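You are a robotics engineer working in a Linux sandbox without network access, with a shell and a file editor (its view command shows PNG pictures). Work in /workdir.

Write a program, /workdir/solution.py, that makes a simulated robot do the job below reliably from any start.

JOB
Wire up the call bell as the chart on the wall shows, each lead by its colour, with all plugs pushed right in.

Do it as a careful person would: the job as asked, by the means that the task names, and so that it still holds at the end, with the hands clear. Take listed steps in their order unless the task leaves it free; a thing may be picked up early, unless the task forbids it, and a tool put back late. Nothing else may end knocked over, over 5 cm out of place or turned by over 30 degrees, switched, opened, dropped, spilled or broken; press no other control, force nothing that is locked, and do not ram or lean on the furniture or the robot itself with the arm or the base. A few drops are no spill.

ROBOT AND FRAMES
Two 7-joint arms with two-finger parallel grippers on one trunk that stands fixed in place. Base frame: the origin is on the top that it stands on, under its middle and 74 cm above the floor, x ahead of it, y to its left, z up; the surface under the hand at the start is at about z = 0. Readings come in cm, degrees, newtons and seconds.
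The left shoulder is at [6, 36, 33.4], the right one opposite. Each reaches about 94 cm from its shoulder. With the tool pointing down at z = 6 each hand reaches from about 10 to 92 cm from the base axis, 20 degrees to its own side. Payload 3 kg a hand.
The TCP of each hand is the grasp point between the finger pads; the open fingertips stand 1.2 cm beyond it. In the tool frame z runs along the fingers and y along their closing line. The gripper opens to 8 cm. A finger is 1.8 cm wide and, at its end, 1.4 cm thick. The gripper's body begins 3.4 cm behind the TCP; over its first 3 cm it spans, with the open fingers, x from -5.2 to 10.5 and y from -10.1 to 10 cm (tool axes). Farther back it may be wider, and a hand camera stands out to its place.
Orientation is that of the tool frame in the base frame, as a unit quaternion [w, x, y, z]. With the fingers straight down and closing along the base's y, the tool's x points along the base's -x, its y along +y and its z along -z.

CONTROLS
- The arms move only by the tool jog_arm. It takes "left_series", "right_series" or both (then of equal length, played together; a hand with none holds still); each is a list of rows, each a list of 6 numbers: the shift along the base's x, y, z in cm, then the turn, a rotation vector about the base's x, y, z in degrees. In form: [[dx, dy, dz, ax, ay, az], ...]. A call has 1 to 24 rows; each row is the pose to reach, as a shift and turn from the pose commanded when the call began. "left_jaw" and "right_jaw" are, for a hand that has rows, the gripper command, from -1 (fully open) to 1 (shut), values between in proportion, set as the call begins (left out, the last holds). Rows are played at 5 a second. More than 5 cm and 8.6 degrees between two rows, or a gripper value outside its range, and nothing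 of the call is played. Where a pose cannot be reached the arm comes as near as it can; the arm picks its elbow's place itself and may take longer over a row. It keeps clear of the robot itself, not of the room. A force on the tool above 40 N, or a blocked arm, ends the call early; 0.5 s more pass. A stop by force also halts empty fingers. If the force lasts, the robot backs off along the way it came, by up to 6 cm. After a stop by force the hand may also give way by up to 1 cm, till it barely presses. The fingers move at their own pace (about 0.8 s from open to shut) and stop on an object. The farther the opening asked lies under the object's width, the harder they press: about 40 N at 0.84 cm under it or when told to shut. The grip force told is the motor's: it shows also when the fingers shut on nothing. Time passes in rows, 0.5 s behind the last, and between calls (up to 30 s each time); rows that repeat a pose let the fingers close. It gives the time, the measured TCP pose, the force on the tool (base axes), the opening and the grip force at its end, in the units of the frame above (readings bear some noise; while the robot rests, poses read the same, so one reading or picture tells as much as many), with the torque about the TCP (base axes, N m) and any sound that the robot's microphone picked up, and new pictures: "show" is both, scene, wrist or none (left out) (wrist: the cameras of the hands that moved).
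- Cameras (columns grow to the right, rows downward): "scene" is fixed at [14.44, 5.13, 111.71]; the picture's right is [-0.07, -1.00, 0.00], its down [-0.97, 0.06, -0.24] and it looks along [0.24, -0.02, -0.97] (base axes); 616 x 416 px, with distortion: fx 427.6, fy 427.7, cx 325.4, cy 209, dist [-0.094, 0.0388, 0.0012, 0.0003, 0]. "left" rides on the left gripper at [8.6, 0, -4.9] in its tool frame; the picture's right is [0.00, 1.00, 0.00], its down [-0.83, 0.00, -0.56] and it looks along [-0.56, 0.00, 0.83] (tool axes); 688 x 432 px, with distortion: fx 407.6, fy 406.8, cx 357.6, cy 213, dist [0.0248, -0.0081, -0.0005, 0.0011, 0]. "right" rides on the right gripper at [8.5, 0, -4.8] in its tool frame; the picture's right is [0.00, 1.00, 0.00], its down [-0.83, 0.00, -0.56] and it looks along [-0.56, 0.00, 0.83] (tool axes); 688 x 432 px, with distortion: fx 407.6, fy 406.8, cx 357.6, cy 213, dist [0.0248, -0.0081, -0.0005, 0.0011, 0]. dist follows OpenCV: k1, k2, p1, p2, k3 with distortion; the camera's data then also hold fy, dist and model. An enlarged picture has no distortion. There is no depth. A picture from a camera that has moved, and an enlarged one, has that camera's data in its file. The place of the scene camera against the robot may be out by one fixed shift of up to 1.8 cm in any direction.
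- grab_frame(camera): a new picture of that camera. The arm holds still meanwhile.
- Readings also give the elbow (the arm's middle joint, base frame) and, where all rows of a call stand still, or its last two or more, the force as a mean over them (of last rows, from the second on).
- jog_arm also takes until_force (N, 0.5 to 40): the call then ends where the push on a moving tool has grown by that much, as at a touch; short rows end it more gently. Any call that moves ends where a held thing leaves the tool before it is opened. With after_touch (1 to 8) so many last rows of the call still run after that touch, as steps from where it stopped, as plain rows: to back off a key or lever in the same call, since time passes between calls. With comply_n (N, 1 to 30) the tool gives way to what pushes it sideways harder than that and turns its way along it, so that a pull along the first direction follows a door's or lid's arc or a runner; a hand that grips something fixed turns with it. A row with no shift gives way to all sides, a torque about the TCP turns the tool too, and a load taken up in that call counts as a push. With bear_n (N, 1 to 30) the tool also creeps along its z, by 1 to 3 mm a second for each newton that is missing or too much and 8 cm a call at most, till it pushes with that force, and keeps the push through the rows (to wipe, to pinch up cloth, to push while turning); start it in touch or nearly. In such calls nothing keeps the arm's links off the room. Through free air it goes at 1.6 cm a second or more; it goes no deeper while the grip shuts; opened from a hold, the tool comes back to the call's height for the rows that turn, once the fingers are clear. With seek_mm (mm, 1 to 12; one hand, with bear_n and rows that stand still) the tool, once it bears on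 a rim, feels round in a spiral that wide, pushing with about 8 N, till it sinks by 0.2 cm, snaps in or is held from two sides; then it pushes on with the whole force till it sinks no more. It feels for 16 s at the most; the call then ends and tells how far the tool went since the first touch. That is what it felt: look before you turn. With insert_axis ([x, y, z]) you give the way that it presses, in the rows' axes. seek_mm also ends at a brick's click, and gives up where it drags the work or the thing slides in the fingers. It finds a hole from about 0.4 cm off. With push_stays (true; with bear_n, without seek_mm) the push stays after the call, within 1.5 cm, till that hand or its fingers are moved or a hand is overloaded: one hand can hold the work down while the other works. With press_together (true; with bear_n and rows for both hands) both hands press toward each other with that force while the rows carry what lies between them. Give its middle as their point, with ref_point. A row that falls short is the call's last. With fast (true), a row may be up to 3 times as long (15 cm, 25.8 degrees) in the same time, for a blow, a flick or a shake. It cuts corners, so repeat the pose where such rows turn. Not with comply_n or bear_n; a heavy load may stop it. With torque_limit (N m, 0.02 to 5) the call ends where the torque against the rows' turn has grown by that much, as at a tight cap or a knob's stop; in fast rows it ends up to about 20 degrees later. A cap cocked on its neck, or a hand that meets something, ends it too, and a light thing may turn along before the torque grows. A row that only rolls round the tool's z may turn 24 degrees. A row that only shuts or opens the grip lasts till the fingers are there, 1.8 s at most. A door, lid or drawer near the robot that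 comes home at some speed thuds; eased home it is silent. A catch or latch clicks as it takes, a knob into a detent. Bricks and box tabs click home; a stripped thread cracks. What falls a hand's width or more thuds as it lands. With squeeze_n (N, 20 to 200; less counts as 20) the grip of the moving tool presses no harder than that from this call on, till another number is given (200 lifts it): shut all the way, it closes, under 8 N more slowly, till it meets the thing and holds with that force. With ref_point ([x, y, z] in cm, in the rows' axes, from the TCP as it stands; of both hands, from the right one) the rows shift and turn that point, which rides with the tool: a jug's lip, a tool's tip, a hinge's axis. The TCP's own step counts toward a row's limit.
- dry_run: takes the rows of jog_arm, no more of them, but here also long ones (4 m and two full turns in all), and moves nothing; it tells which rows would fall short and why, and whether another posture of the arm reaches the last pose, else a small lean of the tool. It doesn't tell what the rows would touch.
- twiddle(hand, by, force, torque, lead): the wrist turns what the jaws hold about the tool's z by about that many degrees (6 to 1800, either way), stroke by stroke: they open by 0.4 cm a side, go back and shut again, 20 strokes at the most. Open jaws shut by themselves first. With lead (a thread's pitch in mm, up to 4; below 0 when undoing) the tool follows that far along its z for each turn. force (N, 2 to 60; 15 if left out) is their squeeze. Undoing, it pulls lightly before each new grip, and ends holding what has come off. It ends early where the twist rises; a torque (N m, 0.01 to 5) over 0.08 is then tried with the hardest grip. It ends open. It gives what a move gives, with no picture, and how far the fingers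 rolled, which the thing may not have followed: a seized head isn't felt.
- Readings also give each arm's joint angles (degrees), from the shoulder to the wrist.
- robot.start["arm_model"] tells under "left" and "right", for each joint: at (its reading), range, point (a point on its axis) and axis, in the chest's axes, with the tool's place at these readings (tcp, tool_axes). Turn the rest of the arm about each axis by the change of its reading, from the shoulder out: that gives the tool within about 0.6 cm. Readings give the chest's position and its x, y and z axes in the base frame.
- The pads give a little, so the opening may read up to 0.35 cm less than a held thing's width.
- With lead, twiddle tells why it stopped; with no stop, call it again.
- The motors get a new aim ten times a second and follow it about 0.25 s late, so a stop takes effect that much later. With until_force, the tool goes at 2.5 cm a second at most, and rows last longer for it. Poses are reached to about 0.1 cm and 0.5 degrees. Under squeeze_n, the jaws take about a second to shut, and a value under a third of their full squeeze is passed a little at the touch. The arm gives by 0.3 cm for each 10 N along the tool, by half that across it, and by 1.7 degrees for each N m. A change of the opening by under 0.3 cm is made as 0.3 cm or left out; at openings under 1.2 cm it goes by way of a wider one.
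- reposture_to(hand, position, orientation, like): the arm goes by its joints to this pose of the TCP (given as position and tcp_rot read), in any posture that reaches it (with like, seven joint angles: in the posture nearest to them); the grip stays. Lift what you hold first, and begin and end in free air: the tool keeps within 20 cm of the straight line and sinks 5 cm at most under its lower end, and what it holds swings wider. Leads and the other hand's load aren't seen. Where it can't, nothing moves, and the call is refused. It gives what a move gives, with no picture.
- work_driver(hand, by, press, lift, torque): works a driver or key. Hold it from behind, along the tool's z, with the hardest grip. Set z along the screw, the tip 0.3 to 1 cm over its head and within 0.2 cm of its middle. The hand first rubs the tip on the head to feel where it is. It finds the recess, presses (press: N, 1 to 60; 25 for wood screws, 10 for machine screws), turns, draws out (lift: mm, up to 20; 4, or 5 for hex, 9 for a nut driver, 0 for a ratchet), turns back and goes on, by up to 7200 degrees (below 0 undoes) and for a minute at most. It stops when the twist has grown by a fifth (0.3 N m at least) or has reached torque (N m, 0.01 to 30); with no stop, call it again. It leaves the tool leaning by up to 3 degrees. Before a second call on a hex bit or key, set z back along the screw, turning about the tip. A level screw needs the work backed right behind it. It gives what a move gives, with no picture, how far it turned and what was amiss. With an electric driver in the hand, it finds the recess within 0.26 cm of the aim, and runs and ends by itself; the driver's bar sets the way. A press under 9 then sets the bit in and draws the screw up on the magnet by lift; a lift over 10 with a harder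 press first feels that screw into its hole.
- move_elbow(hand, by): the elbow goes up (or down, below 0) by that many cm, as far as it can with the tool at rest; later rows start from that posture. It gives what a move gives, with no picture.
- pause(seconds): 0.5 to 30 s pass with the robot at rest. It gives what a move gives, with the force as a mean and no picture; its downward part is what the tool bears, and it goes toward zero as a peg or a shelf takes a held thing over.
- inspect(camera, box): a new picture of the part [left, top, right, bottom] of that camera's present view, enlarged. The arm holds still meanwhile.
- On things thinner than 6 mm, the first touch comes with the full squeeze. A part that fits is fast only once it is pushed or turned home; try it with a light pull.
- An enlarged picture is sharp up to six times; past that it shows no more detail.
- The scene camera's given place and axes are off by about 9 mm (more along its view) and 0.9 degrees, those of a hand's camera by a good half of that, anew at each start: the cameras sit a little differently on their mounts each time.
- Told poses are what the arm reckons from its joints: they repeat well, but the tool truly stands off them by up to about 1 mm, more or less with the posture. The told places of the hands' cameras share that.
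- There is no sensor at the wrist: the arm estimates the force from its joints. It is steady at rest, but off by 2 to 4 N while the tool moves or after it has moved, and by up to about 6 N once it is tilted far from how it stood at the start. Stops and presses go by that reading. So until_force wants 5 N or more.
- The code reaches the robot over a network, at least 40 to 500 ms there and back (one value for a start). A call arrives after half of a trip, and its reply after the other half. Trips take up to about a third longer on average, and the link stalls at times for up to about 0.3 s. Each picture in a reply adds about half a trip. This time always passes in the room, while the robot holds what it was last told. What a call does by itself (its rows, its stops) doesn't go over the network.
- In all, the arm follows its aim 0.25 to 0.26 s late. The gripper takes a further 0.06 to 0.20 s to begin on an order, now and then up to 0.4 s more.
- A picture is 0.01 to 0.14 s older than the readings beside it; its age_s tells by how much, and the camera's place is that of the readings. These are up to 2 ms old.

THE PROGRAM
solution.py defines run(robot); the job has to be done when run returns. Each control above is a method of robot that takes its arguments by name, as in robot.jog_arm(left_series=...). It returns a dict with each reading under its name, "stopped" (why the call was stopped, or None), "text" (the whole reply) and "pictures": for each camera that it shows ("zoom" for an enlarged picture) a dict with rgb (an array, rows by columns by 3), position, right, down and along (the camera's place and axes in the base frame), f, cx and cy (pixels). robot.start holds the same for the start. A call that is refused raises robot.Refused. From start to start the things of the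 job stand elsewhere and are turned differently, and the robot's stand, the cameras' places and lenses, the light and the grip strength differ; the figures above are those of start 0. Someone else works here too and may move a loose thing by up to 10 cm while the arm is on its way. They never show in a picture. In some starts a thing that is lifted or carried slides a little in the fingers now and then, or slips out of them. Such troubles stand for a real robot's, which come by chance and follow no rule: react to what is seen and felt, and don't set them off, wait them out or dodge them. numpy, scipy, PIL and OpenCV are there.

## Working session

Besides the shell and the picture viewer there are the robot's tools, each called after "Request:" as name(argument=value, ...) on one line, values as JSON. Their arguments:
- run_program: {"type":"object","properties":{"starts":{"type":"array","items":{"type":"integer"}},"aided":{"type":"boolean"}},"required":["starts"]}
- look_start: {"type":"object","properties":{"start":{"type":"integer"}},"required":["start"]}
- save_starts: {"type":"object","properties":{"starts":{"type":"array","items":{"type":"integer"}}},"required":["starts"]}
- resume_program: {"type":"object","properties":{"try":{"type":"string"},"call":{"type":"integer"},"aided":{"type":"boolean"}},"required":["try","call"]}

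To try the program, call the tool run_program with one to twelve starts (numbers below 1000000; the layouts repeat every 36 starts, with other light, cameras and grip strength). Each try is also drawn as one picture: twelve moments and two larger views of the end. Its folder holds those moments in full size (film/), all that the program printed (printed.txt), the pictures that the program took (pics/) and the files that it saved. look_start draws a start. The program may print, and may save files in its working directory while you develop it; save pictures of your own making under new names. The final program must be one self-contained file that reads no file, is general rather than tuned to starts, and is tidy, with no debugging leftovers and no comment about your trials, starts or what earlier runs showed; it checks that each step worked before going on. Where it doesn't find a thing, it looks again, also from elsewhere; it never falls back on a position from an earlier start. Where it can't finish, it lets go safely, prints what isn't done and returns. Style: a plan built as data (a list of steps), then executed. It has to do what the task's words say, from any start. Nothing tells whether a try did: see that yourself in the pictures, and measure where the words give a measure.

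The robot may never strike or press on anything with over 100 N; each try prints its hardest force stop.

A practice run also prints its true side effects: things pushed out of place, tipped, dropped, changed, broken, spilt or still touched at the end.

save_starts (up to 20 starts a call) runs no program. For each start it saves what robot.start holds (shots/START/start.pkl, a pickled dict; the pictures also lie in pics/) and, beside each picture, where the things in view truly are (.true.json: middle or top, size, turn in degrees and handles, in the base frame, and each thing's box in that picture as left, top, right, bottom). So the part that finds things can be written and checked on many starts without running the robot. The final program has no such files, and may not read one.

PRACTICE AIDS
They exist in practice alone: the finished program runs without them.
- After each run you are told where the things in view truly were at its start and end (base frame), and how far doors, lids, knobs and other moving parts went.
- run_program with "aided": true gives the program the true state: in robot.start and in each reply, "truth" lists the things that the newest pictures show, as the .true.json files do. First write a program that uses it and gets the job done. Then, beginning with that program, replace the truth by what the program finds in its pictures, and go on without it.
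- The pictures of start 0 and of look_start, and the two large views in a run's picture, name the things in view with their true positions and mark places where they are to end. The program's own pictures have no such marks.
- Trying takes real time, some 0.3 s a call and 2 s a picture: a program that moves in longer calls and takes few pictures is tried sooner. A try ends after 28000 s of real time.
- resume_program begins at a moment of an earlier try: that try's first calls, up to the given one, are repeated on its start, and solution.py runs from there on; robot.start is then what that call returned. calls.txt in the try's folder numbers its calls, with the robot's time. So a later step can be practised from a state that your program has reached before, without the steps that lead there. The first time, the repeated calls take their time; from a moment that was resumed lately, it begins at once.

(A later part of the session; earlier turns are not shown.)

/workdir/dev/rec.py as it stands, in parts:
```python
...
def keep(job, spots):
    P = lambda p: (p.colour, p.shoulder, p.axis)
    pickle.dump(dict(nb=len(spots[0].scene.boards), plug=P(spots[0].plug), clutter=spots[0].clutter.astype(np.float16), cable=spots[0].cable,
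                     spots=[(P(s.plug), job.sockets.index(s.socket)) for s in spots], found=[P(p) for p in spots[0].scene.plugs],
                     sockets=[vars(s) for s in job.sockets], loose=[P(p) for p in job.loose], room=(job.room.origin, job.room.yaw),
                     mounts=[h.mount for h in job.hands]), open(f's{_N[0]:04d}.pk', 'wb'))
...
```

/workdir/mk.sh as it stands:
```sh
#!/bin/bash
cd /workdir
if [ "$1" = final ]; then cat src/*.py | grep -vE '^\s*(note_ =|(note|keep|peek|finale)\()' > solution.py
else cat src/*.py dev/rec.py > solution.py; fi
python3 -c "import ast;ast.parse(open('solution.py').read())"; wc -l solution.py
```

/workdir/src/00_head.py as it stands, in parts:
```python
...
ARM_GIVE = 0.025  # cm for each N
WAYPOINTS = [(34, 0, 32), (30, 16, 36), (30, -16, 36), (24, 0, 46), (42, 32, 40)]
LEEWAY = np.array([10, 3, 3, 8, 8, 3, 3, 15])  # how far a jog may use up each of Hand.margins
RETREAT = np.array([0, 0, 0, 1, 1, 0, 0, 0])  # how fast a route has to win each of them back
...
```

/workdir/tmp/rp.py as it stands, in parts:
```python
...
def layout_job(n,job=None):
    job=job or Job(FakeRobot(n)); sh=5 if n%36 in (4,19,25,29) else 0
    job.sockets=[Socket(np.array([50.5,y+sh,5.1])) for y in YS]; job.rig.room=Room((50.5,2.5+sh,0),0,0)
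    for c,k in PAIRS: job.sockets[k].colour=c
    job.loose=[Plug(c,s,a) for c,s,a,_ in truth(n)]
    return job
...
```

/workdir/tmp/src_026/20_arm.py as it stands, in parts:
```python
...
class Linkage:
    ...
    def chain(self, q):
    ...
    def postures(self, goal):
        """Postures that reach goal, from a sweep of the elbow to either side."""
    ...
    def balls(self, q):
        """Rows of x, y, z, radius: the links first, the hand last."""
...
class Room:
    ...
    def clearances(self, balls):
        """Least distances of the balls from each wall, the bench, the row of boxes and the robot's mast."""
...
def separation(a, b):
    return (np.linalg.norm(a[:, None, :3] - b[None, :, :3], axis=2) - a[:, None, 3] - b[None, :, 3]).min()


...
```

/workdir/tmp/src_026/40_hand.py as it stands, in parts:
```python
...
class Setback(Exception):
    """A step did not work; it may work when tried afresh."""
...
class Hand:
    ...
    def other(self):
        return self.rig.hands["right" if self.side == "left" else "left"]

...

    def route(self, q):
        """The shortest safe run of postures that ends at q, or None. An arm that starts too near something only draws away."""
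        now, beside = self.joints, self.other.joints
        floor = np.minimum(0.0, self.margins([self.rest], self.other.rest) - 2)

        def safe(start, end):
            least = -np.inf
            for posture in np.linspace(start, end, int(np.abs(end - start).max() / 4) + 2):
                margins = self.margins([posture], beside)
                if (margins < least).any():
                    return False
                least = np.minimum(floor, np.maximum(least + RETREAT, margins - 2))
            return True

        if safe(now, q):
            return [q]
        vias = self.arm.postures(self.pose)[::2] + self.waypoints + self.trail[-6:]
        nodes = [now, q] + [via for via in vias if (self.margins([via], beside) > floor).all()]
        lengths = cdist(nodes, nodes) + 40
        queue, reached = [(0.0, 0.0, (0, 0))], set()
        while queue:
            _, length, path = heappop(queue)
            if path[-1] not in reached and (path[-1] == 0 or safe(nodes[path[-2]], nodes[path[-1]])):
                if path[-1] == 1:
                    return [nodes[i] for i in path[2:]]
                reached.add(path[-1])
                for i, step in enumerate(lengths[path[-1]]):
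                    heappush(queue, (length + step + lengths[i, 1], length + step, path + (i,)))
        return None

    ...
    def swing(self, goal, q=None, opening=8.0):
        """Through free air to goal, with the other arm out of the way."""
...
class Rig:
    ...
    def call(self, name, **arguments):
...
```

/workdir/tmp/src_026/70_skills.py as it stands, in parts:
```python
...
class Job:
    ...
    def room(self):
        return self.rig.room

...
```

```bash
cd /workdir && for f in runs/010_start8 runs/016_start28 runs/022_start15; do grep -B3 "leant" $f/log.txt | cut -c1-230; done; cat tmp/lean.py; cat tmp/lib.py; cat tmp/rt.py; cat tmp/fake.py | head -80
```

```text
#287 t=563.8 jog_arm left 3 {'left_jaw': 0.4} -> p=[47.89, 13.96, 5.96] F=[0.3, 0.4, 0.2] o=2.41 g=0.0 q=[67, 27, -41, 149, -32, -10, 66]  
#288 t=566.5 jog_arm left 4 {'until_force': 16.0} -> p=[46.26, 13.86, 10.13] F=[1.2, 1.2, 0.3] o=2.41 g=0.0 q=[78, 18, -50, 153, -33, -4, 65]  
#289 t=569.1 jog_arm left 6 {} -> p=[41.35, 13.64, 18.72] F=[1.5, -0.5, 2.0] o=2.41 g=0.1 q=[91, -21, -63, 157, -70, 30, 87]  stopped in row 6 (left hand): the arm was blocked (forearm on something outside); the commanded pose is 
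      ['the left forearm leant on something, up to 142 N', 'hardest press of base, trunk or arm so far: 140 N']
#83 t=489.5 jog_arm left 7 {'until_force': 10.0, 'left_jaw': 0.4} -> p=[45.92, 9.73, 20.99] F=[0.8, -0.2, 0.7] o=2.37 g=0.0 q=[85, -8, -54, 149, -53, 22, 77]  
#84 t=491.3 reposture_to left 0 {} -> p=[45.97, 9.75, 20.98] F=[0.7, 0.4, 3.3] o=2.37 g=0.2 q=[60, -6, -28, 150, -46, 19, 72] DEV 3 
#85 t=494.2 reposture_to left 0 {} -> p=[46.32, 22.66, 42.09] F=[1.5, 0.2, 1.0] o=2.37 g=0.0 q=[39, -31, -11, 139, -29, 66, 28] DEV 45 stopped (left hand): the arm was blocked; the commanded pose is now the measured one
      ['the left forearm leant on something, up to 74 N', 'stopped (left hand): the arm was blocked; the commanded pose is now the measured one']
===== check all plugs
#340 t=2677.3 reposture_to left 0 {} -> p=[46.07, 13.81, 20.95] F=[1.2, 0.8, -0.3] o=2.38 g=0.1 q=[62, -10, -36, 153, -53, 21, 74] DEV 4 
#341 t=2680.3 reposture_to left 0 {} -> p=[46.85, 24.64, 45.05] F=[1.5, 0.5, 0.0] o=2.38 g=0.1 q=[34, -32, -10, 136, -24, 67, 37] DEV 43 stopped (left hand): the arm was blocked; the commanded pose is now the measured one
      ['the left forearm leant on something, up to 84 N', 'stopped (left hand): the arm was blocked; the commanded pose is now the measured one']
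exec(open('/workdir/tmp/rp.py').read())
np.set_printoptions(precision=1, suppress=True, linewidth=200)
for n,q in ((28,[39,-31,-11,139,-29,66,28]),(8,[91,-21,-63,157,-70,30,87])):
    job=layout_job(n); h=job.rig.hands['left']
    q=np.array(q,float); b=h.arm.balls(q)
    print(n, h.arm.chain(q)[0].p); print(h.arm.chain(q)[1]); print(b[:12]); print(job.room.clearances(b))
    print(job.rig.robot.start['pictures']['scene']['position'])
job=layout_job(28); h=job.rig.hands['left']
for q in np.linspace([60,-6,-28,150,-46,19,72],h.rest,12):
    b=h.arm.balls(q); print(np.round(q), h.arm.chain(q)[0].p, job.room.clearances(b), b[10,:3], b[8,:3], b[9,:3])
import cv2
import numpy as np
from scipy.ndimage import map_coordinates
from scipy.optimize import least_squares
from scipy.spatial.transform import Rotation

UP = np.array([0.0, 0.0, 1.0])
CAMERA_PLACE = np.array([8.6, 0.0, -4.9])
CAMERA_AXIS = np.array([-0.5616, 0.0, 0.8274])
ELBOW_UP = np.array([0.0, -10.0, 0.0, 140.0, 0.0, 50.0, 0.0])
HAND_BALLS = np.array([[0, y, -6.8, 3.4] for y in (-7.5, -2.5, 2.5, 7.5)]
                      + [[9.2, 0, -6.0, 1.8], [-4.0, 0, -6.2, 2.5], [0, 4.5, -0.5, 1.7], [0, -4.5, -0.5, 1.7]])
WALL_BEHIND, WALL_LEFT, WALL_RIGHT, BOXES_TOP = 8.5, 52.0, -59.5, 14.6
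MAST = np.array([[1, 0, 6, 8], [-2, 0, 20, 5], [-5, 0, 32, 5], [-8, 0, 44, 5], [-11, 0, 56, 5], [-14, 0, 68, 6], [-15, 0, 85, 13]])
LINK_BALLS = 10
ELBOW_INWARD = 88.0


# ---------------------------------------------------------------- geometry

def turn(axis, degrees):
    return Rotation.from_euler(axis, degrees, degrees=True).as_matrix()


def unit(v):
    v = np.asarray(v, float)
    return v / np.linalg.norm(v, axis=-1, keepdims=True)


def rotvec(matrix):
    return Rotation.from_matrix(matrix).as_rotvec(degrees=True)


def rotmat(vector):
    return Rotation.from_rotvec(vector, degrees=True).as_matrix()


def heading(direction):
    return np.degrees(np.arctan2(direction[1], direction[0]))


def attitude(yaw=0.0, tilt=0.0):
    """Tool axes with the fingers down, leaning forward by tilt, then turned by yaw."""
    return turn("z", yaw) @ turn("y", -tilt) @ np.diag([-1.0, 1.0, -1.0])


class Pose:
    def __init__(self, p, R):
        self.p, self.R = np.array(p, float), np.array(R, float)

    def shifted(self, by):
        return Pose(self.p + by, self.R)

    def towards(self, other, share):
        return Pose(self.p + (other.p - self.p) * share, rotmat(rotvec(other.R @ self.R.T) * share) @ self.R)

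    def gap(self, other):
        return np.linalg.norm(other.p - self.p), np.linalg.norm(rotvec(other.R @ self.R.T))


def camera_pose(target, distance, yaw, tilt):
    """Tool pose that aims the hand's camera at target."""
    R = attitude(yaw, tilt)
    return Pose(np.asarray(target, float) - R @ (distance * CAMERA_AXIS + CAMERA_PLACE), R)


# ---------------------------------------------------------------- arm model

class Linkage:
    """Kinematics of one arm, and a cover of balls for clearance checks."""

    def __init__(self, start, side):
        model = start["arm_model"][side]
        chest, frame = np.array(start["chest position"]), np.array(start["chest axes"]).T
        self.at, self.range = np.array(model["at"], float), np.array(model["range"], float)
        self.points = np.array(model["point"]) @ frame.T + chest
        self.axes = unit(np.array(model["axis"]) @ frame.T)
        self.tcp = frame @ model["tcp"] + chest
        self.tool = Rotation.from_matrix(frame @ np.array(model["tool_axes"]).T).as_matrix()

    def chain(self, q):
        turns = rotmat(self.axes * (q - self.at)[:, None])
        R, t, points, axes = np.eye(3), np.zeros(3), np.zeros((7, 3)), np.zeros((7, 3))
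        for i in range(7):
            points[i], axes[i] = R @ self.points[i] + t, R @ self.axes[i]
            R = R @ turns[i]
            t = points[i] - R @ self.points[i]
        return Pose(R @ self.tcp + t, R @ self.tool), points, axes

    def jacobian(self, q):
        pose, points, axes = self.chain(q)
        return pose, np.vstack([np.cross(axes, pose.p - points).T / 100, axes.T])

    def converge(self, q, goal, rounds=3):
        """Least joint motion to a near pose, as the arm's own controller moves. None if it is out of reach."""
        for _ in range(rounds + 1):
            pose, J = self.jacobian(q)
            error = np.r_[(goal.p - pose.p) / 100, np.radians(rotvec(goal.R @ pose.R.T))]
            if np.abs(error).max() < 4e-4:
                return q
            step = np.degrees(J.T @ np.linalg.solve(J @ J.T + 1e-5 * np.eye(6), error))
            q = q + step * min(1.0, 20 / np.abs(step).max())
        return None

    def follow(self, q, poses):
        """Postures that jogging straight through poses passes. None if it leaves the reach."""
        track, here = [q], self.chain(q)[0]
        for goal in poses:
            shift, angle = here.gap(goal)
            count = int(max(shift / 2.5, angle / 6)) + 1
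            for i in range(1, count + 1):
                q = self.converge(q, here.towards(goal, i / count))
                if q is None:
                    return None
                track.append(q)
            here = goal
        return track

    def postures(self, goal):
        """Postures that reach goal, from a sweep of the elbow to either side."""
        q = ELBOW_UP.copy()
        side = np.sign(self.points[0, 1])
        q[0] = -side * heading(goal.p - self.points[0])
        here = self.chain(q)[0]
        q[6] += side * (heading(goal.R[:, 0]) - heading(here.R[:, 0]))
        q[6] = (q[6] - self.range[6].mean() + 180) % 360 + self.range[6].mean() - 180
        track = self.follow(q, [goal])
        if track is None:
            return []
        found = [track[-1]]
        for sign in (1, -1):
            q, way = track[-1], sign * np.array([1.0, 0, -1, 0, 0, 0, 0])
            for _ in range(22):
                null = np.linalg.svd(self.jacobian(q)[1])[2][-1]
                way = null * np.sign(null @ way)
                q = self.converge(q + 12 * way, goal)
                if q is None:
                    break
                found.append(q)
        return [q for q in found if self.slack(q) > 0]

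    def slack(self, q):
        return min((q - self.range[:, 0]).min(), (self.range[:, 1] - q).min())

    def balls(self, q):
        """Rows of x, y, z, radius: the links first, the hand last."""
        pose, points, axes = self.chain(q)
        shoulder, upper, elbow, wrist, flange = points[[1, 2, 3, 4, 6]]
        lower = wrist - axes[4] * ((wrist - elbow) @ axes[4])
        links = [(shoulder, 9), (0.5 * (shoulder + upper), 7.5), (upper, 7), (elbow + 6 * axes[3], 7),
                 (elbow - 6 * axes[3], 7), (lower, 7), (0.7 * lower + 0.3 * wrist, 7.5),
                 (0.35 * lower + 0.65 * wrist, 10), (wrist + 6 * axes[5], 7), (wrist - 6 * axes[5], 7),
                 (pose.p - 24 * pose.R[:, 2], 5.5), (pose.p - 15 * pose.R[:, 2], 7)]
        hand = np.c_[HAND_BALLS[:, :3] @ pose.R.T + pose.p, HAND_BALLS[:, 3]]
        return np.vstack([[np.r_[centre, radius] for centre, radius in links], hand])


class Room:
    """The booth, placed by its sockets: origin under the middle of their row, x into the wall."""

    def __init__(self, origin=(50.0, 2.5, 0.0), yaw=0.0):
        self.origin, self.yaw, self.R = np.array(origin, float), yaw, turn("z", yaw)
        self.inward, self.left = self.R[:, 0], self.R[:, 1]

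    def local(self, points):
        return (np.asarray(points, float) - self.origin) @ self.R

    def world(self, points):
        return np.asarray(points, float) @ self.R.T + self.origin

    def clearance(self, balls):
        """Least distance of the balls from the walls, the row of boxes, the bench and the robot's mast."""
        x, y, z = self.local(balls[:, :3]).T
        boxes = np.hypot(np.maximum(-x, 0), np.maximum(z - BOXES_TOP, 0))
        mast = np.linalg.norm(balls[:, None, :3] - MAST[:, :3], axis=2) - MAST[:, 3]
        return (np.min([WALL_BEHIND - x, WALL_LEFT - y, y - WALL_RIGHT, z, boxes, mast.min(1)], axis=0) - balls[:, 3]).min()


def separation(a, b):
    return (np.linalg.norm(a[:, None, :3] - b[None, :, :3], axis=2) - a[:, None, 3] - b[None, :, 3]).min()


# ---------------------------------------------------------------- pictures

class View:
    """A picture with its camera. mount corrects the camera's told place: shift (cm), then turn (degrees)."""

    def __init__(self, picture, mount=np.zeros(6)):
        self.picture = picture
        self.rgb = picture["rgb"].astype(np.float32)
        u, _, v = np.linalg.svd(np.array([picture["right"], picture["down"], picture["along"]], float))
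        self.told = np.array(picture["position"], float), u @ v
        self.focal = np.array([picture["f"], picture.get("fy", picture["f"])], float)
        self.centre = np.array([picture["cx"], picture["cy"]], float)
        self.dist = np.array(picture.get("dist", np.zeros(5)), float)
        self.remount(mount)

    def remount(self, mount):
        place, axes = self.told
        self.eye, self.axes = place + mount[:3] @ axes, rotmat(mount[3:]) @ axes
        return self

    def project(self, points):
        local = (np.asarray(points, float) - self.eye) @ self.axes.T
        depth = np.maximum(local[..., 2], 1e-3)
        x, y = np.clip(local[..., 0] / depth, -1.6, 1.6), np.clip(local[..., 1] / depth, -1.6, 1.6)
        k1, k2, p1, p2, k3 = self.dist
        r2 = x * x + y * y
        radial = 1 + r2 * (k1 + r2 * (k2 + r2 * k3))
        bent = np.stack([x * radial + 2 * p1 * x * y + p2 * (r2 + 2 * x * x),
                         y * radial + p1 * (r2 + 2 * y * y) + 2 * p2 * x * y], -1)
        return bent * self.focal + self.centre

    def rays(self, pixels):
        flat = (np.asarray(pixels, float).reshape(-1, 1, 2) - self.centre) / self.focal
        flat = cv2.undistortPoints(flat, np.eye(3), self.dist).reshape(-1, 2)
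        return unit(np.c_[flat, np.ones(len(flat))] @ self.axes)

    def shows(self, points, margin=4):
        pixels = self.project(points)
        return ((pixels > margin) & (pixels < np.array(self.rgb.shape[1::-1]) - 1 - margin)).all(-1)

    def colours(self, pixels):
        pixels = np.asarray(pixels, np.float32)
        return cv2.remap(self.rgb, pixels[..., 0], pixels[..., 1], cv2.INTER_LINEAR, borderMode=cv2.BORDER_REPLICATE)

    def flatten(self, corner, across, down, size, scale):
        """The picture laid on a plane at scale pixels a cm, each pixel's place, and where the camera sees it."""
        u, v = np.meshgrid(np.arange(int(size[0] * scale)) / scale, np.arange(int(size[1] * scale)) / scale)
        points = np.asarray(corner, float) + u[..., None] * across + v[..., None] * down
        return self.colours(self.project(points)), points, self.shows(points, 1)


# ---------------------------------------------------------------- hands

class Setback(Exception):
    """A step did not work; it may work when tried afresh."""


class Hand:
    def __init__(self, rig, side):
        self.rig, self.side, self.sign = rig, side, 1 if side == "left" else -1
        self.arm = Linkage(rig.robot.start, side)
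        self.mount = np.zeros(6)
        self.rest = Pose([28, 37 * self.sign, 60], attitude())
        self.ready = Pose([34, 0, 32], attitude())

    @property
    def other(self):
        return self.rig.hands["right" if self.side == "left" else "left"]

    def reading(self, name):
        return np.array(self.rig.state[f"{self.side}_{name}"], float)

    @property
    def pose(self):
        return Pose(self.reading("position"), Rotation.from_quat(np.roll(self.reading("tcp_rot"), -1)).as_matrix())

    @property
    def joints(self):
        return self.reading("joint angles")

    def look(self, around=None, width=None):
        """A new picture; enlarged so that it spans width cm about the point around, if that is given."""
        if around is None:
            reply = self.rig.call("grab_frame", camera=self.side)
        else:
            view = self.expected_view()
            size = np.array(view.rgb.shape[1::-1], float)
            half = size / 2 * np.clip(width * view.focal[0] / np.linalg.norm(around - view.eye) / size[0], 1 / 6, 1)
            middle = np.clip(view.project(around), half, size - half)
            box = [int(round(v)) for v in np.r_[middle - half, middle + half]]
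            reply = self.rig.call("inspect", camera=self.side, box=box)
        return View(next(iter(reply["pictures"].values())), self.mount)

    def expected_view(self):
        """The camera as it stands now, without taking a picture."""
        start = self.rig.robot.start
        then = Pose(start[f"{self.side}_position"],
                    Rotation.from_quat(np.roll(start[f"{self.side}_tcp_rot"], -1)).as_matrix())
        picture, now = dict(start["pictures"][self.side]), self.pose
        moved = now.R @ then.R.T
        picture["position"] = now.p + moved @ (picture["position"] - then.p)
        for name in ("right", "down", "along"):
            picture[name] = moved @ picture[name]
        return View(picture, self.mount)

    def jog(self, *poses, step=3.0, opening=None, settle=2, **options):
        """Straight moves through poses. Returns the reply of the last call."""
        rows, here = [], self.pose
        for goal in poses:
            shift, angle = here.gap(goal)
            count = int(max(shift / step, angle / 6)) + 1
            rows += [here.towards(goal, i / count) for i in range(1, count + 1)]
            here = goal
        rows += [here] * settle
        if opening is not None:
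            options[f"{self.side}_jaw"] = float(np.clip(1 - opening / 4, -1, 1))
        base = self.pose
        for first in range(0, len(rows), 24):
            part = rows[first:first + 24]
            series = [[*map(float, row.p - base.p), *map(float, rotvec(row.R @ base.R.T))] for row in part]
            reply = self.rig.call("jog_arm", **{f"{self.side}_series": series}, **options)
            if reply["stopped"]:
                break
            base = part[-1]
        return reply

    def move(self, *poses, **options):
        """A jog that has to arrive."""
        reply = self.jog(*poses, **options)
        shift, angle = self.pose.gap(poses[-1])
        if reply["stopped"] or shift > 0.6 or angle > 2.5:
            raise Setback(f"the {self.side} hand did not get to its place ({reply['stopped'] or 'out of reach'})")

    def set_jaws(self, opening):
        self.rig.call("jog_arm", **{f"{self.side}_series": [[0.0] * 6] * 3,
                                    f"{self.side}_jaw": float(np.clip(1 - opening / 4, -1, 1))})

    def room_for(self, track, low=False):
        """How comfortable a run of postures is: above 0 it keeps off joint limits, the room and the other arm."""
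        others, worst = self.other.arm.balls(self.other.joints), np.inf
        for q in track:
            balls = self.arm.balls(q)
            free = min(self.rig.room.clearance(balls[:LINK_BALLS] if low else balls), separation(balls, others) - 2)
            worst = min(worst, self.arm.slack(q) - 3, 6 * free)
        return worst

    def best_posture(self, first, then=(), low=False):
        """A comfortable posture at first, for jogging on through then: its comfort and itself, or None."""
        def merit(comfort, q):
            return min(comfort, 20) - 0.03 * np.abs(q - self.joints).max() - 0.05 * abs(q[0] - ELBOW_INWARD)

        best = (-np.inf, -np.inf, None)
        starts = [(self.room_for([q], low), q) for q in self.arm.postures(first)]
        for comfort, q in sorted(starts, key=lambda start: -merit(*start)):
            if comfort > 0 and merit(comfort, q) > best[0]:
                track = self.arm.follow(q, then)
                comfort = self.room_for(track, low) if track else -np.inf
                if comfort > 0 and merit(comfort, q) > best[0]:
                    best = (merit(comfort, q), comfort, q)
        return best[1:]

    def swing(self, goal, q=None):
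        """Through free air to goal by the joints, by way of the ready pose where the direct way is tight."""
        if q is None:
            q = self.best_posture(goal)[1]
        if q is None:
            raise Setback(f"the {self.side} arm has no posture for {np.round(goal.p)}")
        now = self.joints
        routes = [[q]] + [[via, q] for via in self.arm.postures(self.ready)[::2] if self.room_for([via]) > 0]
        for route in sorted(routes, key=lambda route: np.linalg.norm(np.diff([now] + route, axis=0), axis=1).sum()):
            legs = [np.linspace(a, b, int(np.abs(b - a).max() / 4) + 2)[1:] for a, b in zip([now] + route, route)]
            if self.room_for(np.vstack(legs)) > min(0.0, self.room_for([now]) - 1):
                break
        else:
            raise Setback(f"the {self.side} arm has no free way to {np.round(goal.p)}")
        for posture in route:
            pose = goal if posture is q else self.ready
            quat = np.roll(Rotation.from_matrix(pose.R).as_quat(), 1)
            reply = self.rig.call("reposture_to", hand=self.side, position=pose.p.tolist(),
                                  orientation=quat.tolist(), like=posture.tolist())
            if reply["stopped"]:
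                raise Setback(f"the {self.side} arm was stopped ({reply['stopped']})")
        self.move(goal)

    def park(self):
        if self.pose.gap(self.rest)[0] > 2:
            upright = [q for q in self.arm.postures(self.rest) if self.room_for([q]) > 0]
            self.swing(self.rest, min(upright, key=lambda q: abs(q[0]) + abs(q[2])) if upright else None)


class Rig:
    """The robot with its latest readings."""

    def __init__(self, robot):
        self.robot, self.state, self.room = robot, robot.start, Room()
        self.hands = {side: Hand(self, side) for side in ("left", "right")}

    def call(self, name, **arguments):
        try:
            reply = getattr(self.robot, name)(**arguments)
        except self.robot.Refused as why:
            raise Setback(f"{name} was refused: {why}")
        if "left_position" in reply:
            self.state = reply
        return reply
exec(open('/workdir/tmp/rp.py').read())
import multiprocessing as mp
np.set_printoptions(precision=1, suppress=True, linewidth=200)
def one(r):
    n=int(re.findall(r'start(\d+)',r)[0]); job=layout_job(n); out=[]
    L=[]
    for l in open(r+'/log.txt'):
        m=re.match(r'#(\d+) t=\S+ (\w+) (left|right) .* q=\[([^\]]*)\]',l)
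        if m and m[4].count(',')==6: L.append((int(m[1]),m[2],m[3],np.array(m[4].split(','),float)))
    st=job.rig.state=dict(job.rig.state)
    def put(side,q):
        p=job.rig.hands[side].arm.chain(q)[0]
        st[side+'_joint angles']=q; st[side+'_position']=p.p; st[side+'_tcp_rot']=np.roll(Rotation.from_matrix(p.R).as_quat(),1)
    i=0
    while i<len(L):
        c,k,side,q=L[i]; j=i
        if k=='reposture_to':
            while j+1<len(L) and L[j+1][1:3]==(k,side): j+=1
            h=job.rig.hands[side]; goal=L[j][3]
            if np.abs(goal-h.rest).max()<8: goal=h.rest
            if goal is h.rest or h.room_for([goal])>0:
                t=time.time(); route=h.route(goal)
                out.append((os.path.basename(r),c,side,goal is h.rest,j-i+1,route and len(route),time.time()-t,h.joints,goal))
            else: out.append((os.path.basename(r),c,side,False,j-i+1,-1,0,h.joints,goal))
        put(side,L[j][3]); i=j+1
    return out
rows=sum(mp.Pool(2).map(one,sorted(glob.glob(sys.argv[1]))),[])
print(len(rows),Counter((x[3],x[5]) for x in rows),'old legs',sum(x[4] for x in rows),'new',sum(abs(x[5] or 0) for x in rows),'tmax',max(x[6] for x in rows))
for x in rows:
    if x[5] is None: print(x)
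import sys,pickle,numpy as np,os
src=open('solution.py').read(); G={}; exec(src,G)
class Fake:
    class Refused(Exception): pass
    def __init__(s,n):
        s.start=pickle.load(open(f'/workdir/shots/{n}/start.pkl','rb')); s.st=dict(s.start); s.A={h:G['Linkage'](s.start,h) for h in('left','right')}
    def set(s,h,q):
        p=s.A[h].chain(np.array(q))[0]; s.st=dict(s.st); s.st['pictures']={}
        s.st[h+'_position']=np.round(p.p,2).tolist(); s.st[h+'_tcp_rot']=np.roll(G['Rotation'].from_matrix(p.R).as_quat(),1); s.st[h+'_joint angles']=q; return s.st
    def reposture_to(s,hand,position,orientation,like): return s.set(hand,like)
    def jog_arm(s,**k):
        h='left' if 'left_series' in k else 'right'; q=np.array(s.st[h+'_joint angles']); p=s.A[h].chain(q)[0]
        return s.set(h,s.A[h].follow(q,[G['Pose'](p.p+r[:3],G['rotmat'](r[3:])@p.R) for r in k[h+'_series']])[-1])
    def grab_frame(s,camera):
        r=dict(s.st); r['pictures']={camera:s.start['pictures'][camera]}; return r
os.chdir('tmp'); os.makedirs('f',exist_ok=True); os.chdir('f')
for n in sys.argv[1:]: G['run'](Fake(int(n)))
```

```bash
cd /workdir && ./mk.sh >/dev/null; cat tmp/rp.py | head -40; cat > tmp/l55.py <<'EOT'
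exec(open('/workdir/tmp/rp.py').read())
np.set_printoptions(precision=1, suppress=True, linewidth=200)
job=layout_job(55); h=job.rig.hands['right']
st=job.rig.state=dict(job.rig.state)
def put(side,q):
    p=job.rig.hands[side].arm.chain(q)[0]
    st[side+'_joint angles']=q; st[side+'_position']=p.p; st[side+'_tcp_rot']=np.roll(Rotation.from_matrix(p.R).as_quat(),1)
put('left',job.rig.hands['left'].rest); q0=np.array([78,0,-45,136,8,54,27.]); put('right',q0)
print(job.room.origin, job.room.yaw)
r=h.route(h.rest); print(r)
print('direct')
for q in np.linspace(q0,h.rest,12): print(np.round(q), h.arm.chain(q)[0].p, job.room.clearances(h.arm.balls(q)))
print('null')
for q in np.linspace(q0,r[0],8): print(np.round(q), h.arm.chain(q)[0].p, job.room.clearances(h.arm.balls(q)))
print('hit', job.room.clearances(h.arm.balls(np.array([41, -20, -21, 130, 6, 77, 15.]))))
EOT
python3 tmp/l55.py
```

```text
# replay helpers
exec(open('/workdir/tmp/ld.py').read())
import re
def note(*a): print(*a)
class FakeRobot:
    class Refused(Exception): pass
    def __init__(s,n): s.start=pickle.load(open(f'/workdir/shots/{n%36}/start.pkl','rb'))
PAIRS = [('blue', 9), ('blue', 3), ('yellow', 10), ('yellow', 5), ('red', 7), ('red', 2), ('green', 6), ('green', 4), ('black', 1), ('black', 0)]
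YS=[30.5,19.5,14,9.5,5,0.5,-7.5,-12,-16.5,-21,-25.5]
def layout_job(n,job=None):
    job=job or Job(FakeRobot(n)); sh=5 if n%36 in (4,19,25,29) else 0
    job.sockets=[Socket(np.array([50.5,y+sh,5.1])) for y in YS]; job.rig.room=Room((50.5,2.5+sh,0),0,0)
    for c,k in PAIRS: job.sockets[k].colour=c
    job.loose=[Plug(c,s,a) for c,s,a,_ in truth(n)]
    return job
def replay(a):
    r,n=a.split(':'); n=int(n); r=glob.glob(f'/workdir/runs/{r}')[0]
    job=Job(FakeRobot(int(re.findall(r'start(\d+)',r)[0])))
    s=pickle.load(open(f'{r}/s{n:04d}.pk','rb'))
    job.rig.room=Room(*s['room'],0); job.loose=[Plug(*p) for p in s['loose']]
    for d in s['sockets']:
        k=Socket(d['place']); vars(k).update(d); job.sockets.append(k)
    fs=[f for f in sorted(glob.glob(r+'/v*_study.pkl')) if int(os.path.basename(f)[1:5])<=n][-s.get('nb',3):]
    views=[loadv(f) for f in fs]
    boards=[BoardMap(v,job.room) for v in views]
    pl=[Plug(*p) for p,_ in s['spots']]
    scene=Scene(boards,np.mean([p.middle for p in pl],0),[Plug(*p) for p in s['found']],job.solid()); spots=[]
    for p,(_,k) in zip(pl,s['spots']):
        k=job.sockets[k]; other=next(e for e in job.ends(p.colour) if e is not k)
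        spots.append(Spot(scene,p,k,other if spots or other.filled else None,None if other.filled else max([l for l in job.loose if l.colour==p.colour],key=lambda l:np.linalg.norm(l.middle-p.middle))))
    return job,spots,views
[50.5  7.5  0. ] 0
[array([  9.6,   0. ,  23.4, 136. ,   8. ,  54. ,  27. ]), array([  2.6, -51.9,  -0. , 121.2,   0. , 110.7,   2.6])]
direct
[ 78.   0. -45. 136.   8.  54.  27.] [43.7 -9.6 21.3] [ 4.9 56.2  5.  20.   8.  21.3]
[ 71.  -5. -41. 135.   7.  59.  25.] [ 44.3 -11.1  24.7] [ 3.6 58.   3.5 23.2 10.2 22.5]
[ 64.  -9. -37. 133.   7.  64.  23.] [ 44.9 -13.   28.4] [ 2.8 60.3  0.8 24.4 13.1 23.5]
[ 57. -14. -33. 132.   6.  69.  20.] [ 45.1 -15.3  32.4] [ 2.5 62.9 -1.6 24.4 16.6 23.7]
[ 51. -19. -29. 131.   5.  75.  18.] [ 45.  -18.   36.5] [ 3.  65.9 -3.6 24.4 20.5 23.7]
[ 44. -24. -25. 129.   4.  80.  16.] [ 44.4 -21.   40.6] [ 4.2 69.  -5.  24.4 24.6 23.7]
[ 37. -28. -20. 128.   4.  85.  14.] [ 43.1 -24.1  44.6] [ 6.2 72.1 -5.8 24.4 28.7 23.7]
[ 30. -33. -16. 127.   3.  90.  11.] [ 41.2 -27.1  48.4] [ 8.8 75.  -6.  24.4 32.9 23.7]
[ 23. -38. -12. 125.   2.  95.   9.] [ 38.7 -29.9  51.9] [11.9 77.6 -5.5 24.4 37.1 23.2]
[ 16. -42.  -8. 124.   1. 100.   7.] [ 35.5 -32.2  55. ] [15.6 79.6 -4.3 24.4 39.3 22.3]
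[  9. -47.  -4. 123.   1. 106.   5.] [ 31.9 -34.   57.7] [19.7 80.9 -2.4 24.4 39.3 21.2]
[  3. -52.  -0. 121.   0. 111.   3.] [ 28. -35.  60.] [24.  79.9  0.1 24.4 39.3 19.1]
null
[ 78.   0. -45. 136.   8.  54.  27.] [43.7 -9.6 21.3] [ 4.9 56.2  5.  20.   8.  21.3]
[ 68.   0. -35. 136.   8.  54.  27.] [43.7 -9.6 21.3] [ 4.9 56.2  5.  20.   8.  21.3]
[ 58.   0. -25. 136.   8.  54.  27.] [43.7 -9.6 21.3] [ 4.9 56.2  5.  20.   8.  21.3]
[ 49.   0. -16. 136.   8.  54.  27.] [43.7 -9.6 21.3] [ 4.9 56.2  5.  20.   8.  21.3]
[ 39.   0.  -6. 136.   8.  54.  27.] [43.7 -9.6 21.3] [ 4.9 56.2  5.  20.   8.  21.3]
[ 29.   0.   4. 136.   8.  54.  27.] [43.7 -9.6 21.3] [ 4.9 56.2  5.  20.   8.  21.3]
[ 19.   0.  14. 136.   8.  54.  27.] [43.7 -9.6 21.3] [ 4.9 56.2  5.  20.   8.  21.3]
[ 10.   0.  23. 136.   8.  54.  27.] [43.7 -9.6 21.3] [ 4.9 56.2  5.  20.   8.  21.3]
hit [ 3.5 67.3 -3.1 24.4 22.3 23.6]
```

```bash
cd /workdir && cat > tmp/al.py <<'EOT'
exec(open('/workdir/tmp/rp.py').read())
import multiprocessing as mp
np.set_printoptions(precision=1, suppress=True, linewidth=200)
def one(r):
    n=int(re.findall(r'start(\d+)',r)[0]); job=layout_job(n); out=[]
    cur={s:job.rig.hands[s].joints for s in('left','right')}
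    for l in open(r+'/log.txt'):
        m=re.match(r'#(\d+) t=\S+ (\w+) (left|right) .* q=\[([^\]]*)\]',l)
        if m and m[4].count(',')==6:
            side=m[3]; q=np.array(m[4].split(','),float); h=job.rig.hands[side]
            if m[2]=='reposture_to':
                dev=int(re.findall(r'DEV (\d+)',l)[0]); o=h.other.arm.balls(cur[h.other.side])
                G=[]
                for p in np.linspace(cur[side],q,int(np.abs(q-cur[side]).max()/5)+2):
                    b=h.arm.balls(p); G.append(np.r_[separation(b,o),job.room.clearances(b)])
                out.append((os.path.basename(r),int(m[1]),side,dev,np.min(G,0),cur[side],q))
            cur[side]=q
    return out
rows=sum(mp.Pool(2).map(one,sorted(glob.glob(sys.argv[1]))),[])
M=np.array([x[4] for x in rows]); print(len(rows))
for k,name in enumerate('other back left right bench boxes mast'.split()):
    print(name, np.percentile(M[:,k],[0,0.1,1,5]))
    for i in np.argsort(M[:,k])[:3]: x=rows[i]; print('    ',x[:4],round(x[4][k],1),x[5].astype(int),x[6].astype(int))
EOT
python3 tmp/al.py '/workdir/runs/02[36]_start*'
```

```text
3997
other [2.5 2.8 4.2 6.4]
     ('026_start100', 62, 'right', 0) 2.5 [  74   33   -7   94    5   54 -185] [ 90  33 -18 110 -23  35  95]
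     ('023_start137', 75, 'right', 1) 2.6 [ 31  71  80  75 -80  92 -58] [ 22 -35  32 128  18  83  47]
     ('026_start173', 75, 'right', 1) 2.7 [ 55  42  24  78 -18  64 -76] [ 87  32 -23  95  22  60  55]
back [-1.3 -0.3  0.6  3.6]
     ('023_start110', 1, 'left', 1) -1.3 [ 15  -6   5 126   0  60  21] [  3 -52   0 121   0 111   3]
     ('026_start146', 1, 'left', 0) -1.3 [ 15  -6   5 126   0  60  21] [  2 -52   0 121   0 111   3]
     ('026_start87', 2, 'right', 1) -1.2 [  4  -5   5 137   0  47   9] [  2 -52   0 121   0 111   2]
left [-3.  -0.3  0.1  0.2]
     ('026_start161', 236, 'left', 0) -3.0 [ 77   0 -37 143  -1  37 -69] [  2 -52   0 121   0 111   3]
     ('023_start125', 207, 'left', 0) -2.7 [ 74   0 -34 143   0  37 -70] [  2 -52   0 121   0 111   2]
     ('023_start125', 225, 'left', 0) -0.5 [ 60   3  -7 136   9  46  46] [  3 -52   0 121   0 111   2]
right [-4.2 -3.2 -0.1  1. ]
     ('023_start46', 2, 'right', 0) -4.2 [ 58 -28 -34 143 -17  62  36] [  3 -52   0 121   0 111   2]
     ('026_start146', 2, 'right', 0) -3.3 [ 64 -23 -35 137 -15  63  38] [  3 -52   0 121   0 110   3]
     ('023_start33', 2, 'right', 0) -3.3 [ 59 -28 -33 142 -17  63  36] [  6 -36   0 143   0  73   6]
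bench [ 0.5  4.1  8.3 10.7]
     ('026_start161', 296, 'right', 5) 0.5 [123  47 -50 135  14  25 100] [  81   20  -26  117   -5   37 -119]
     ('026_start146', 247, 'right', 0) 2.8 [  17   63   80   93  -66  104 -188] [ 85  18 -39 113  31  74  31]
     ('026_start55', 436, 'right', 5) 3.2 [ -38   15   78  138  -24   41 -192] [122  17 -82 161 -30  -2  74]
boxes [-0.4  0.3  2.1  3.8]
     ('023_start110', 597, 'left', 3) -0.4 [  40   69   47   43  -44   81 -199] [ 92  45 -49  92  37  61 -57]
     ('023_start110', 594, 'left', 2) -0.1 [ 88  57 -56  67  60  99  36] [  40   69   47   43  -44   81 -199]
     ('023_start137', 465, 'right', 3) 0.2 [  14   26   41  113  -23   49 -182] [ 84  21 -34 130  21  34  47]
mast [-3.2  1.9  4.4  5.9]
     ('026_start161', 296, 'right', 5) -3.2 [123  47 -50 135  14  25 100] [  81   20  -26  117   -5   37 -119]
     ('026_start173', 445, 'left', 0) 1.6 [ -60  -54   61  171   56   60 -160] [  2 -52   0 121   0 111   2]
     ('026_start173', 689, 'right', 0) 1.8 [ -20  -51   73  158   59   60 -105] [ 12 -22  39 162  23  38 -79]
```

```bash
cd /workdir && grep -E "^#(29[3-7]|23[3-7]) " runs/026_start161/log.txt | cut -c1-180; grep -E "^#(20[4-7]) " runs/023_start125/log.txt | cut -c1-180;  grep -E "^#(59[2-7]) " runs/023_start110/log.txt | cut -c1-180; grep -n "travel\|\.route(\|trail" src/*.py
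```

```text
#233 t=535.2 jog_arm left 3 {'left_jaw': -1.0} -> p=[41.58, 5.91, 18.72] F=[0.6, -1.3, -0.5] o=7.96 g=0.1 q=[77, 0, -37, 143, -1, 37, -69]  
#234 picture left study
#235 t=567.2 reposture_to left 0 {} -> p=[41.58, 5.91, 18.72] F=[0.8, -1.4, -0.4] o=7.96 g=0.0 q=[77, 0, -37, 143, -1, 37, -69] DEV 37 
#236 t=570.2 reposture_to left 0 {} -> p=[27.95, 35.02, 59.98] F=[1.0, 0.9, -0.7] o=7.96 g=0.0 q=[2, -52, 0, 121, 0, 111, 3] DEV 0 
#237 t=572.9 reposture_to right 0 {} -> p=[29.87, 3.95, 12.29] F=[0.8, 1.9, 1.3] o=7.99 g=0.2 q=[50, 9, 8, 144, -3, 27, 81] DEV 1 
#293 t=722.9 jog_arm right 12 {'until_force': 8.0} -> p=[31.04, 4.91, 2.39] F=[0.0, 1.2, 0.6] o=2.31 g=0.2 q=[123, 47, -50, 135, 14, 25, 100]  
#294 t=724.5 jog_arm right 3 {'right_jaw': 1.0} -> p=[31.04, 4.91, 2.39] F=[0.0, 1.1, 0.6] o=1.26 g=32.1 q=[123, 47, -50, 135, 14, 25, 100]  
#295 t=726.0 jog_arm right 3 {'right_jaw': 0.4} -> p=[31.04, 4.91, 2.39] F=[-0.1, 1.1, 0.5] o=2.38 g=0.1 q=[123, 47, -50, 135, 14, 25, 100]  
#296 t=732.3 reposture_to right 0 {} -> p=[42.57, 14.08, 20.28] F=[-1.3, 0.2, 0.8] o=2.38 g=0.1 q=[81, 20, -26, 117, -5, 37, -119] DEV 5 
#297 t=734.1 jog_arm right 3 {'right_jaw': -1.0} -> p=[42.56, 14.08, 20.26] F=[-1.4, 0.1, 0.8] o=7.99 g=0.2 q=[81, 20, -26, 117, -5, 37, -119]  
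#204 t=511.0 jog_arm left 3 {'left_jaw': -1.0} -> p=[41.76, 5.71, 18.71] F=[1.6, -1.0, 0.4] o=7.99 g=0.1 q=[74, 0, -34, 143, 0, 37, -70]  
#205 picture left study
#206 t=543.5 reposture_to left 0 {} -> p=[41.76, 5.71, 18.71] F=[1.7, -0.9, 0.5] o=7.99 g=0.1 q=[74, 0, -34, 143, 0, 37, -70] DEV 34 
#207 t=546.5 reposture_to left 0 {} -> p=[27.96, 35.03, 59.98] F=[1.1, -1.3, 0.0] o=7.99 g=0.1 q=[2, -52, 0, 121, 0, 111, 2] DEV 0 
#592 t=1626.5 jog_arm left 3 {'left_jaw': -1.0} -> p=[39.02, -25.6, 22.81] F=[0.6, 0.1, -0.1] o=7.98 g=0.1 q=[88, 57, -56, 67, 60, 99, 36]  
#593 picture left study
#594 t=1634.1 reposture_to left 0 {} -> p=[47.16, -32.13, 18.75] F=[-0.8, -1.0, -1.0] o=7.98 g=0.1 q=[40, 69, 47, 43, -44, 81, -199] DEV 2 
#595 t=1635.3 jog_arm left 3 {'left_jaw': -1.0} -> p=[47.17, -32.12, 18.76] F=[-0.9, -0.8, -1.0] o=7.98 g=0.1 q=[40, 69, 47, 43, -44, 81, -199]  
#596 picture left study
#597 t=1641.9 reposture_to left 0 {} -> p=[47.12, -19.1, 18.72] F=[-0.5, -0.1, -0.3] o=7.98 g=0.0 q=[92, 45, -49, 92, 37, 61, -57] DEV 3 
src/40_hand.py:20:        self.trail = []
src/40_hand.py:137:        vias = self.arm.postures(self.pose)[::2] + self.waypoints + self.trail[-6:]
src/40_hand.py:151:    def travel(self, q):
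src/40_hand.py:153:        route = self.route(q)
src/40_hand.py:159:            self.trail.append(self.joints)
src/40_hand.py:173:        self.travel(q)
src/40_hand.py:178:            self.travel(self.rest)
src/70_skills.py:100:                if hand.route(q):
```

```bash
cd /workdir && python3 - <<'EOT'
p='src/40_hand.py'; s=open(p).read()
a=s.index("    def route(self, q):"); b=s.index("    def swing(self, goal")
new='''    def floor(self):
        """The least margins that a way through free air has to keep."""
        return np.minimum(0.0, self.margins([self.rest], self.other.rest) - 2)

    def can_swing(self, start, end):
        """Whether the way by the joints between two postures is safe. An arm that starts too near something only draws away."""
        least, floor = -np.inf, self.floor()
        for posture in np.linspace(start, end, int(np.abs(end - start).max() / 4) + 2):
            margins = self.margins([posture], self.other.joints)
            if (margins < least).any():
                return False
            least = np.minimum(floor, np.maximum(least + RETREAT, margins - 2))
        return True

    def route(self, q, shunned=()):
        """The shortest safe run of postures that ends at q and stops at none of the shunned places, or None."""
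        if self.can_swing(self.joints, q):
            return [q]
        vias, floor = self.arm.postures(self.pose)[::2] + self.waypoints + self.trail[-6:], self.floor()
        vias = [via for via in vias if all(np.linalg.norm(self.arm.chain(via)[0].p - place) > 2 for place in shunned)]
        nodes = [self.joints, q] + [via for via in vias if (self.margins([via], self.other.joints) > floor).all()]
        lengths = cdist(nodes, nodes) + 40
        queue, reached = [(0.0, 0.0, (0, 0))], set()
        while queue:
            _, length, path = heappop(queue)
            if path[-1] not in reached and (path[-1] == 0 or self.can_swing(nodes[path[-2]], nodes[path[-1]])):
                if path[-1] == 1:
                    return [nodes[i] for i in path[2:]]
                reached.add(path[-1])
                for i, step in enumerate(lengths[path[-1]]):
                    heappush(queue, (length + step + lengths[i, 1], length + step, path + (i,)))
        return None

    def reposture(self, q):
        pose = self.arm.chain(q)[0]
        quat = np.roll(Rotation.from_matrix(pose.R).as_quat(), 1)
        self.trail.append(self.joints)
        reply = self.rig.call("reposture_to", hand=self.side, position=pose.p.tolist(), orientation=quat.tolist(),
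                              like=q.tolist())
        self.aim = self.pose if reply["stopped"] else pose
        if reply["stopped"]:
            raise Setback(f"the {self.side} arm was stopped ({reply['stopped']})")

    def travel(self, q):
        """Through free air to the posture q. The arm may settle in another posture than asked, so each stop is checked."""
        route, shunned = self.route(q), []
        while route and len(shunned) < DETOURS:
            self.reposture(route.pop(0))
            if not route:
                return
            if np.abs(self.joints - self.asked).max() > 4 and not self.can_swing(self.joints, route[0]):
                shunned.append(self.pose.p)
                route = self.route(q, shunned)
        raise Setback(f"the {self.side} arm has no free way")

'''
new=new.replace('''            self.reposture(route.pop(0))
            if not route:
                return
            if np.abs(self.joints - self.asked).max() > 4 and''','''            stop, *route = route
            self.reposture(stop)
            if not route:
                return
            if np.abs(self.joints - stop).max() > 5 and''')
open(p,'w').write(s[:a]+new+s[b:])
p='src/00_head.py'; s=open(p).read()
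s=s.replace("WAYPOINTS = [(34, 0, 32), (30, 16, 36), (30, -16, 36), (24, 0, 46), (42, 32, 40)]\n","WAYPOINTS, DETOURS = [(34, 0, 32), (30, 16, 36), (30, -16, 36), (24, 0, 46), (42, 32, 40)], 5\n")
open(p,'w').write(s)
EOT
./mk.sh; cat > tmp/rt2.py <<'EOT'
exec(open('/workdir/tmp/rp.py').read())
import multiprocessing as mp
np.set_printoptions(precision=1, suppress=True, linewidth=200)
def one(r):
    n=int(re.findall(r'start(\d+)',r)[0]); job=layout_job(n); out=[]; L=[]
    for l in open(r+'/log.txt'):
        m=re.match(r'#(\d+) t=\S+ (\w+) (left|right) .* q=\[([^\]]*)\]',l)
        if m and m[4].count(',')==6: L.append((int(m[1]),m[2],m[3],np.array(m[4].split(','),float),int((re.findall(r'DEV (\d+)',l)+[0])[0])))
    st=job.rig.state=dict(job.rig.state)
    def put(side,q):
        p=job.rig.hands[side].arm.chain(q)[0]
        st[side+'_joint angles']=q; st[side+'_position']=p.p; st[side+'_tcp_rot']=np.roll(Rotation.from_matrix(p.R).as_quat(),1)
    for i,(c,k,side,q,dev) in enumerate(L):
        put(side,q)
        if k=='reposture_to' and i+1<len(L) and L[i+1][1:3]==(k,side) and dev>5:
            j=i
            while j+1<len(L) and L[j+1][1:3]==(k,side): j+=1
            h=job.rig.hands[side]; goal=L[j][3]
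            if np.abs(goal-h.rest).max()<8: goal=h.rest
            ok=h.can_swing(q,L[i+1][3]); t=time.time(); rt=None if ok else h.route(goal,[h.pose.p])
            out.append((os.path.basename(r),c,side,dev,ok,rt and [h.arm.chain(v)[0].p.round() for v in rt],round(time.time()-t,1)))
    return out
rows=sum(mp.Pool(2).map(one,sorted(glob.glob(sys.argv[1]))),[])
print(len(rows))
for x in rows:
    if not x[4]: print(x)
EOT
python3 tmp/rt2.py '/workdir/runs/02[036]_start*'
```

```text
1752 solution.py
23
('020_start18', 152, 'left', 12, False, [array([42., 32., 40.]), array([28., 35., 60.])], 0.4)
('020_start18', 226, 'left', 9, False, [array([42., 32., 40.]), array([28., 35., 60.])], 0.3)
('020_start18', 237, 'right', 8, False, [array([34., -0., 32.]), array([ 28., -35.,  60.])], 0.6)
('023_start125', 206, 'left', 34, False, [array([42., 32., 40.]), array([28., 35., 60.])], 0.5)
('023_start31', 582, 'right', 6, False, [array([ 42., -32.,  40.]), array([ 28., -35.,  60.])], 0.5)
('023_start47', 209, 'left', 7, False, [array([42., 32., 40.]), array([28., 35., 60.])], 0.4)
('026_start147', 445, 'right', 12, False, [array([ 42., -32.,  40.]), array([ 28., -35.,  60.])], 0.6)
('026_start161', 235, 'left', 37, False, [array([42., 32., 40.]), array([28., 35., 60.])], 0.5)
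('026_start55', 388, 'right', 60, False, [array([34., -0., 32.]), array([ 28., -35.,  60.])], 0.6)
('026_start63', 339, 'left', 8, False, [array([42., 32., 40.]), array([28., 35., 60.])], 0.3)
```

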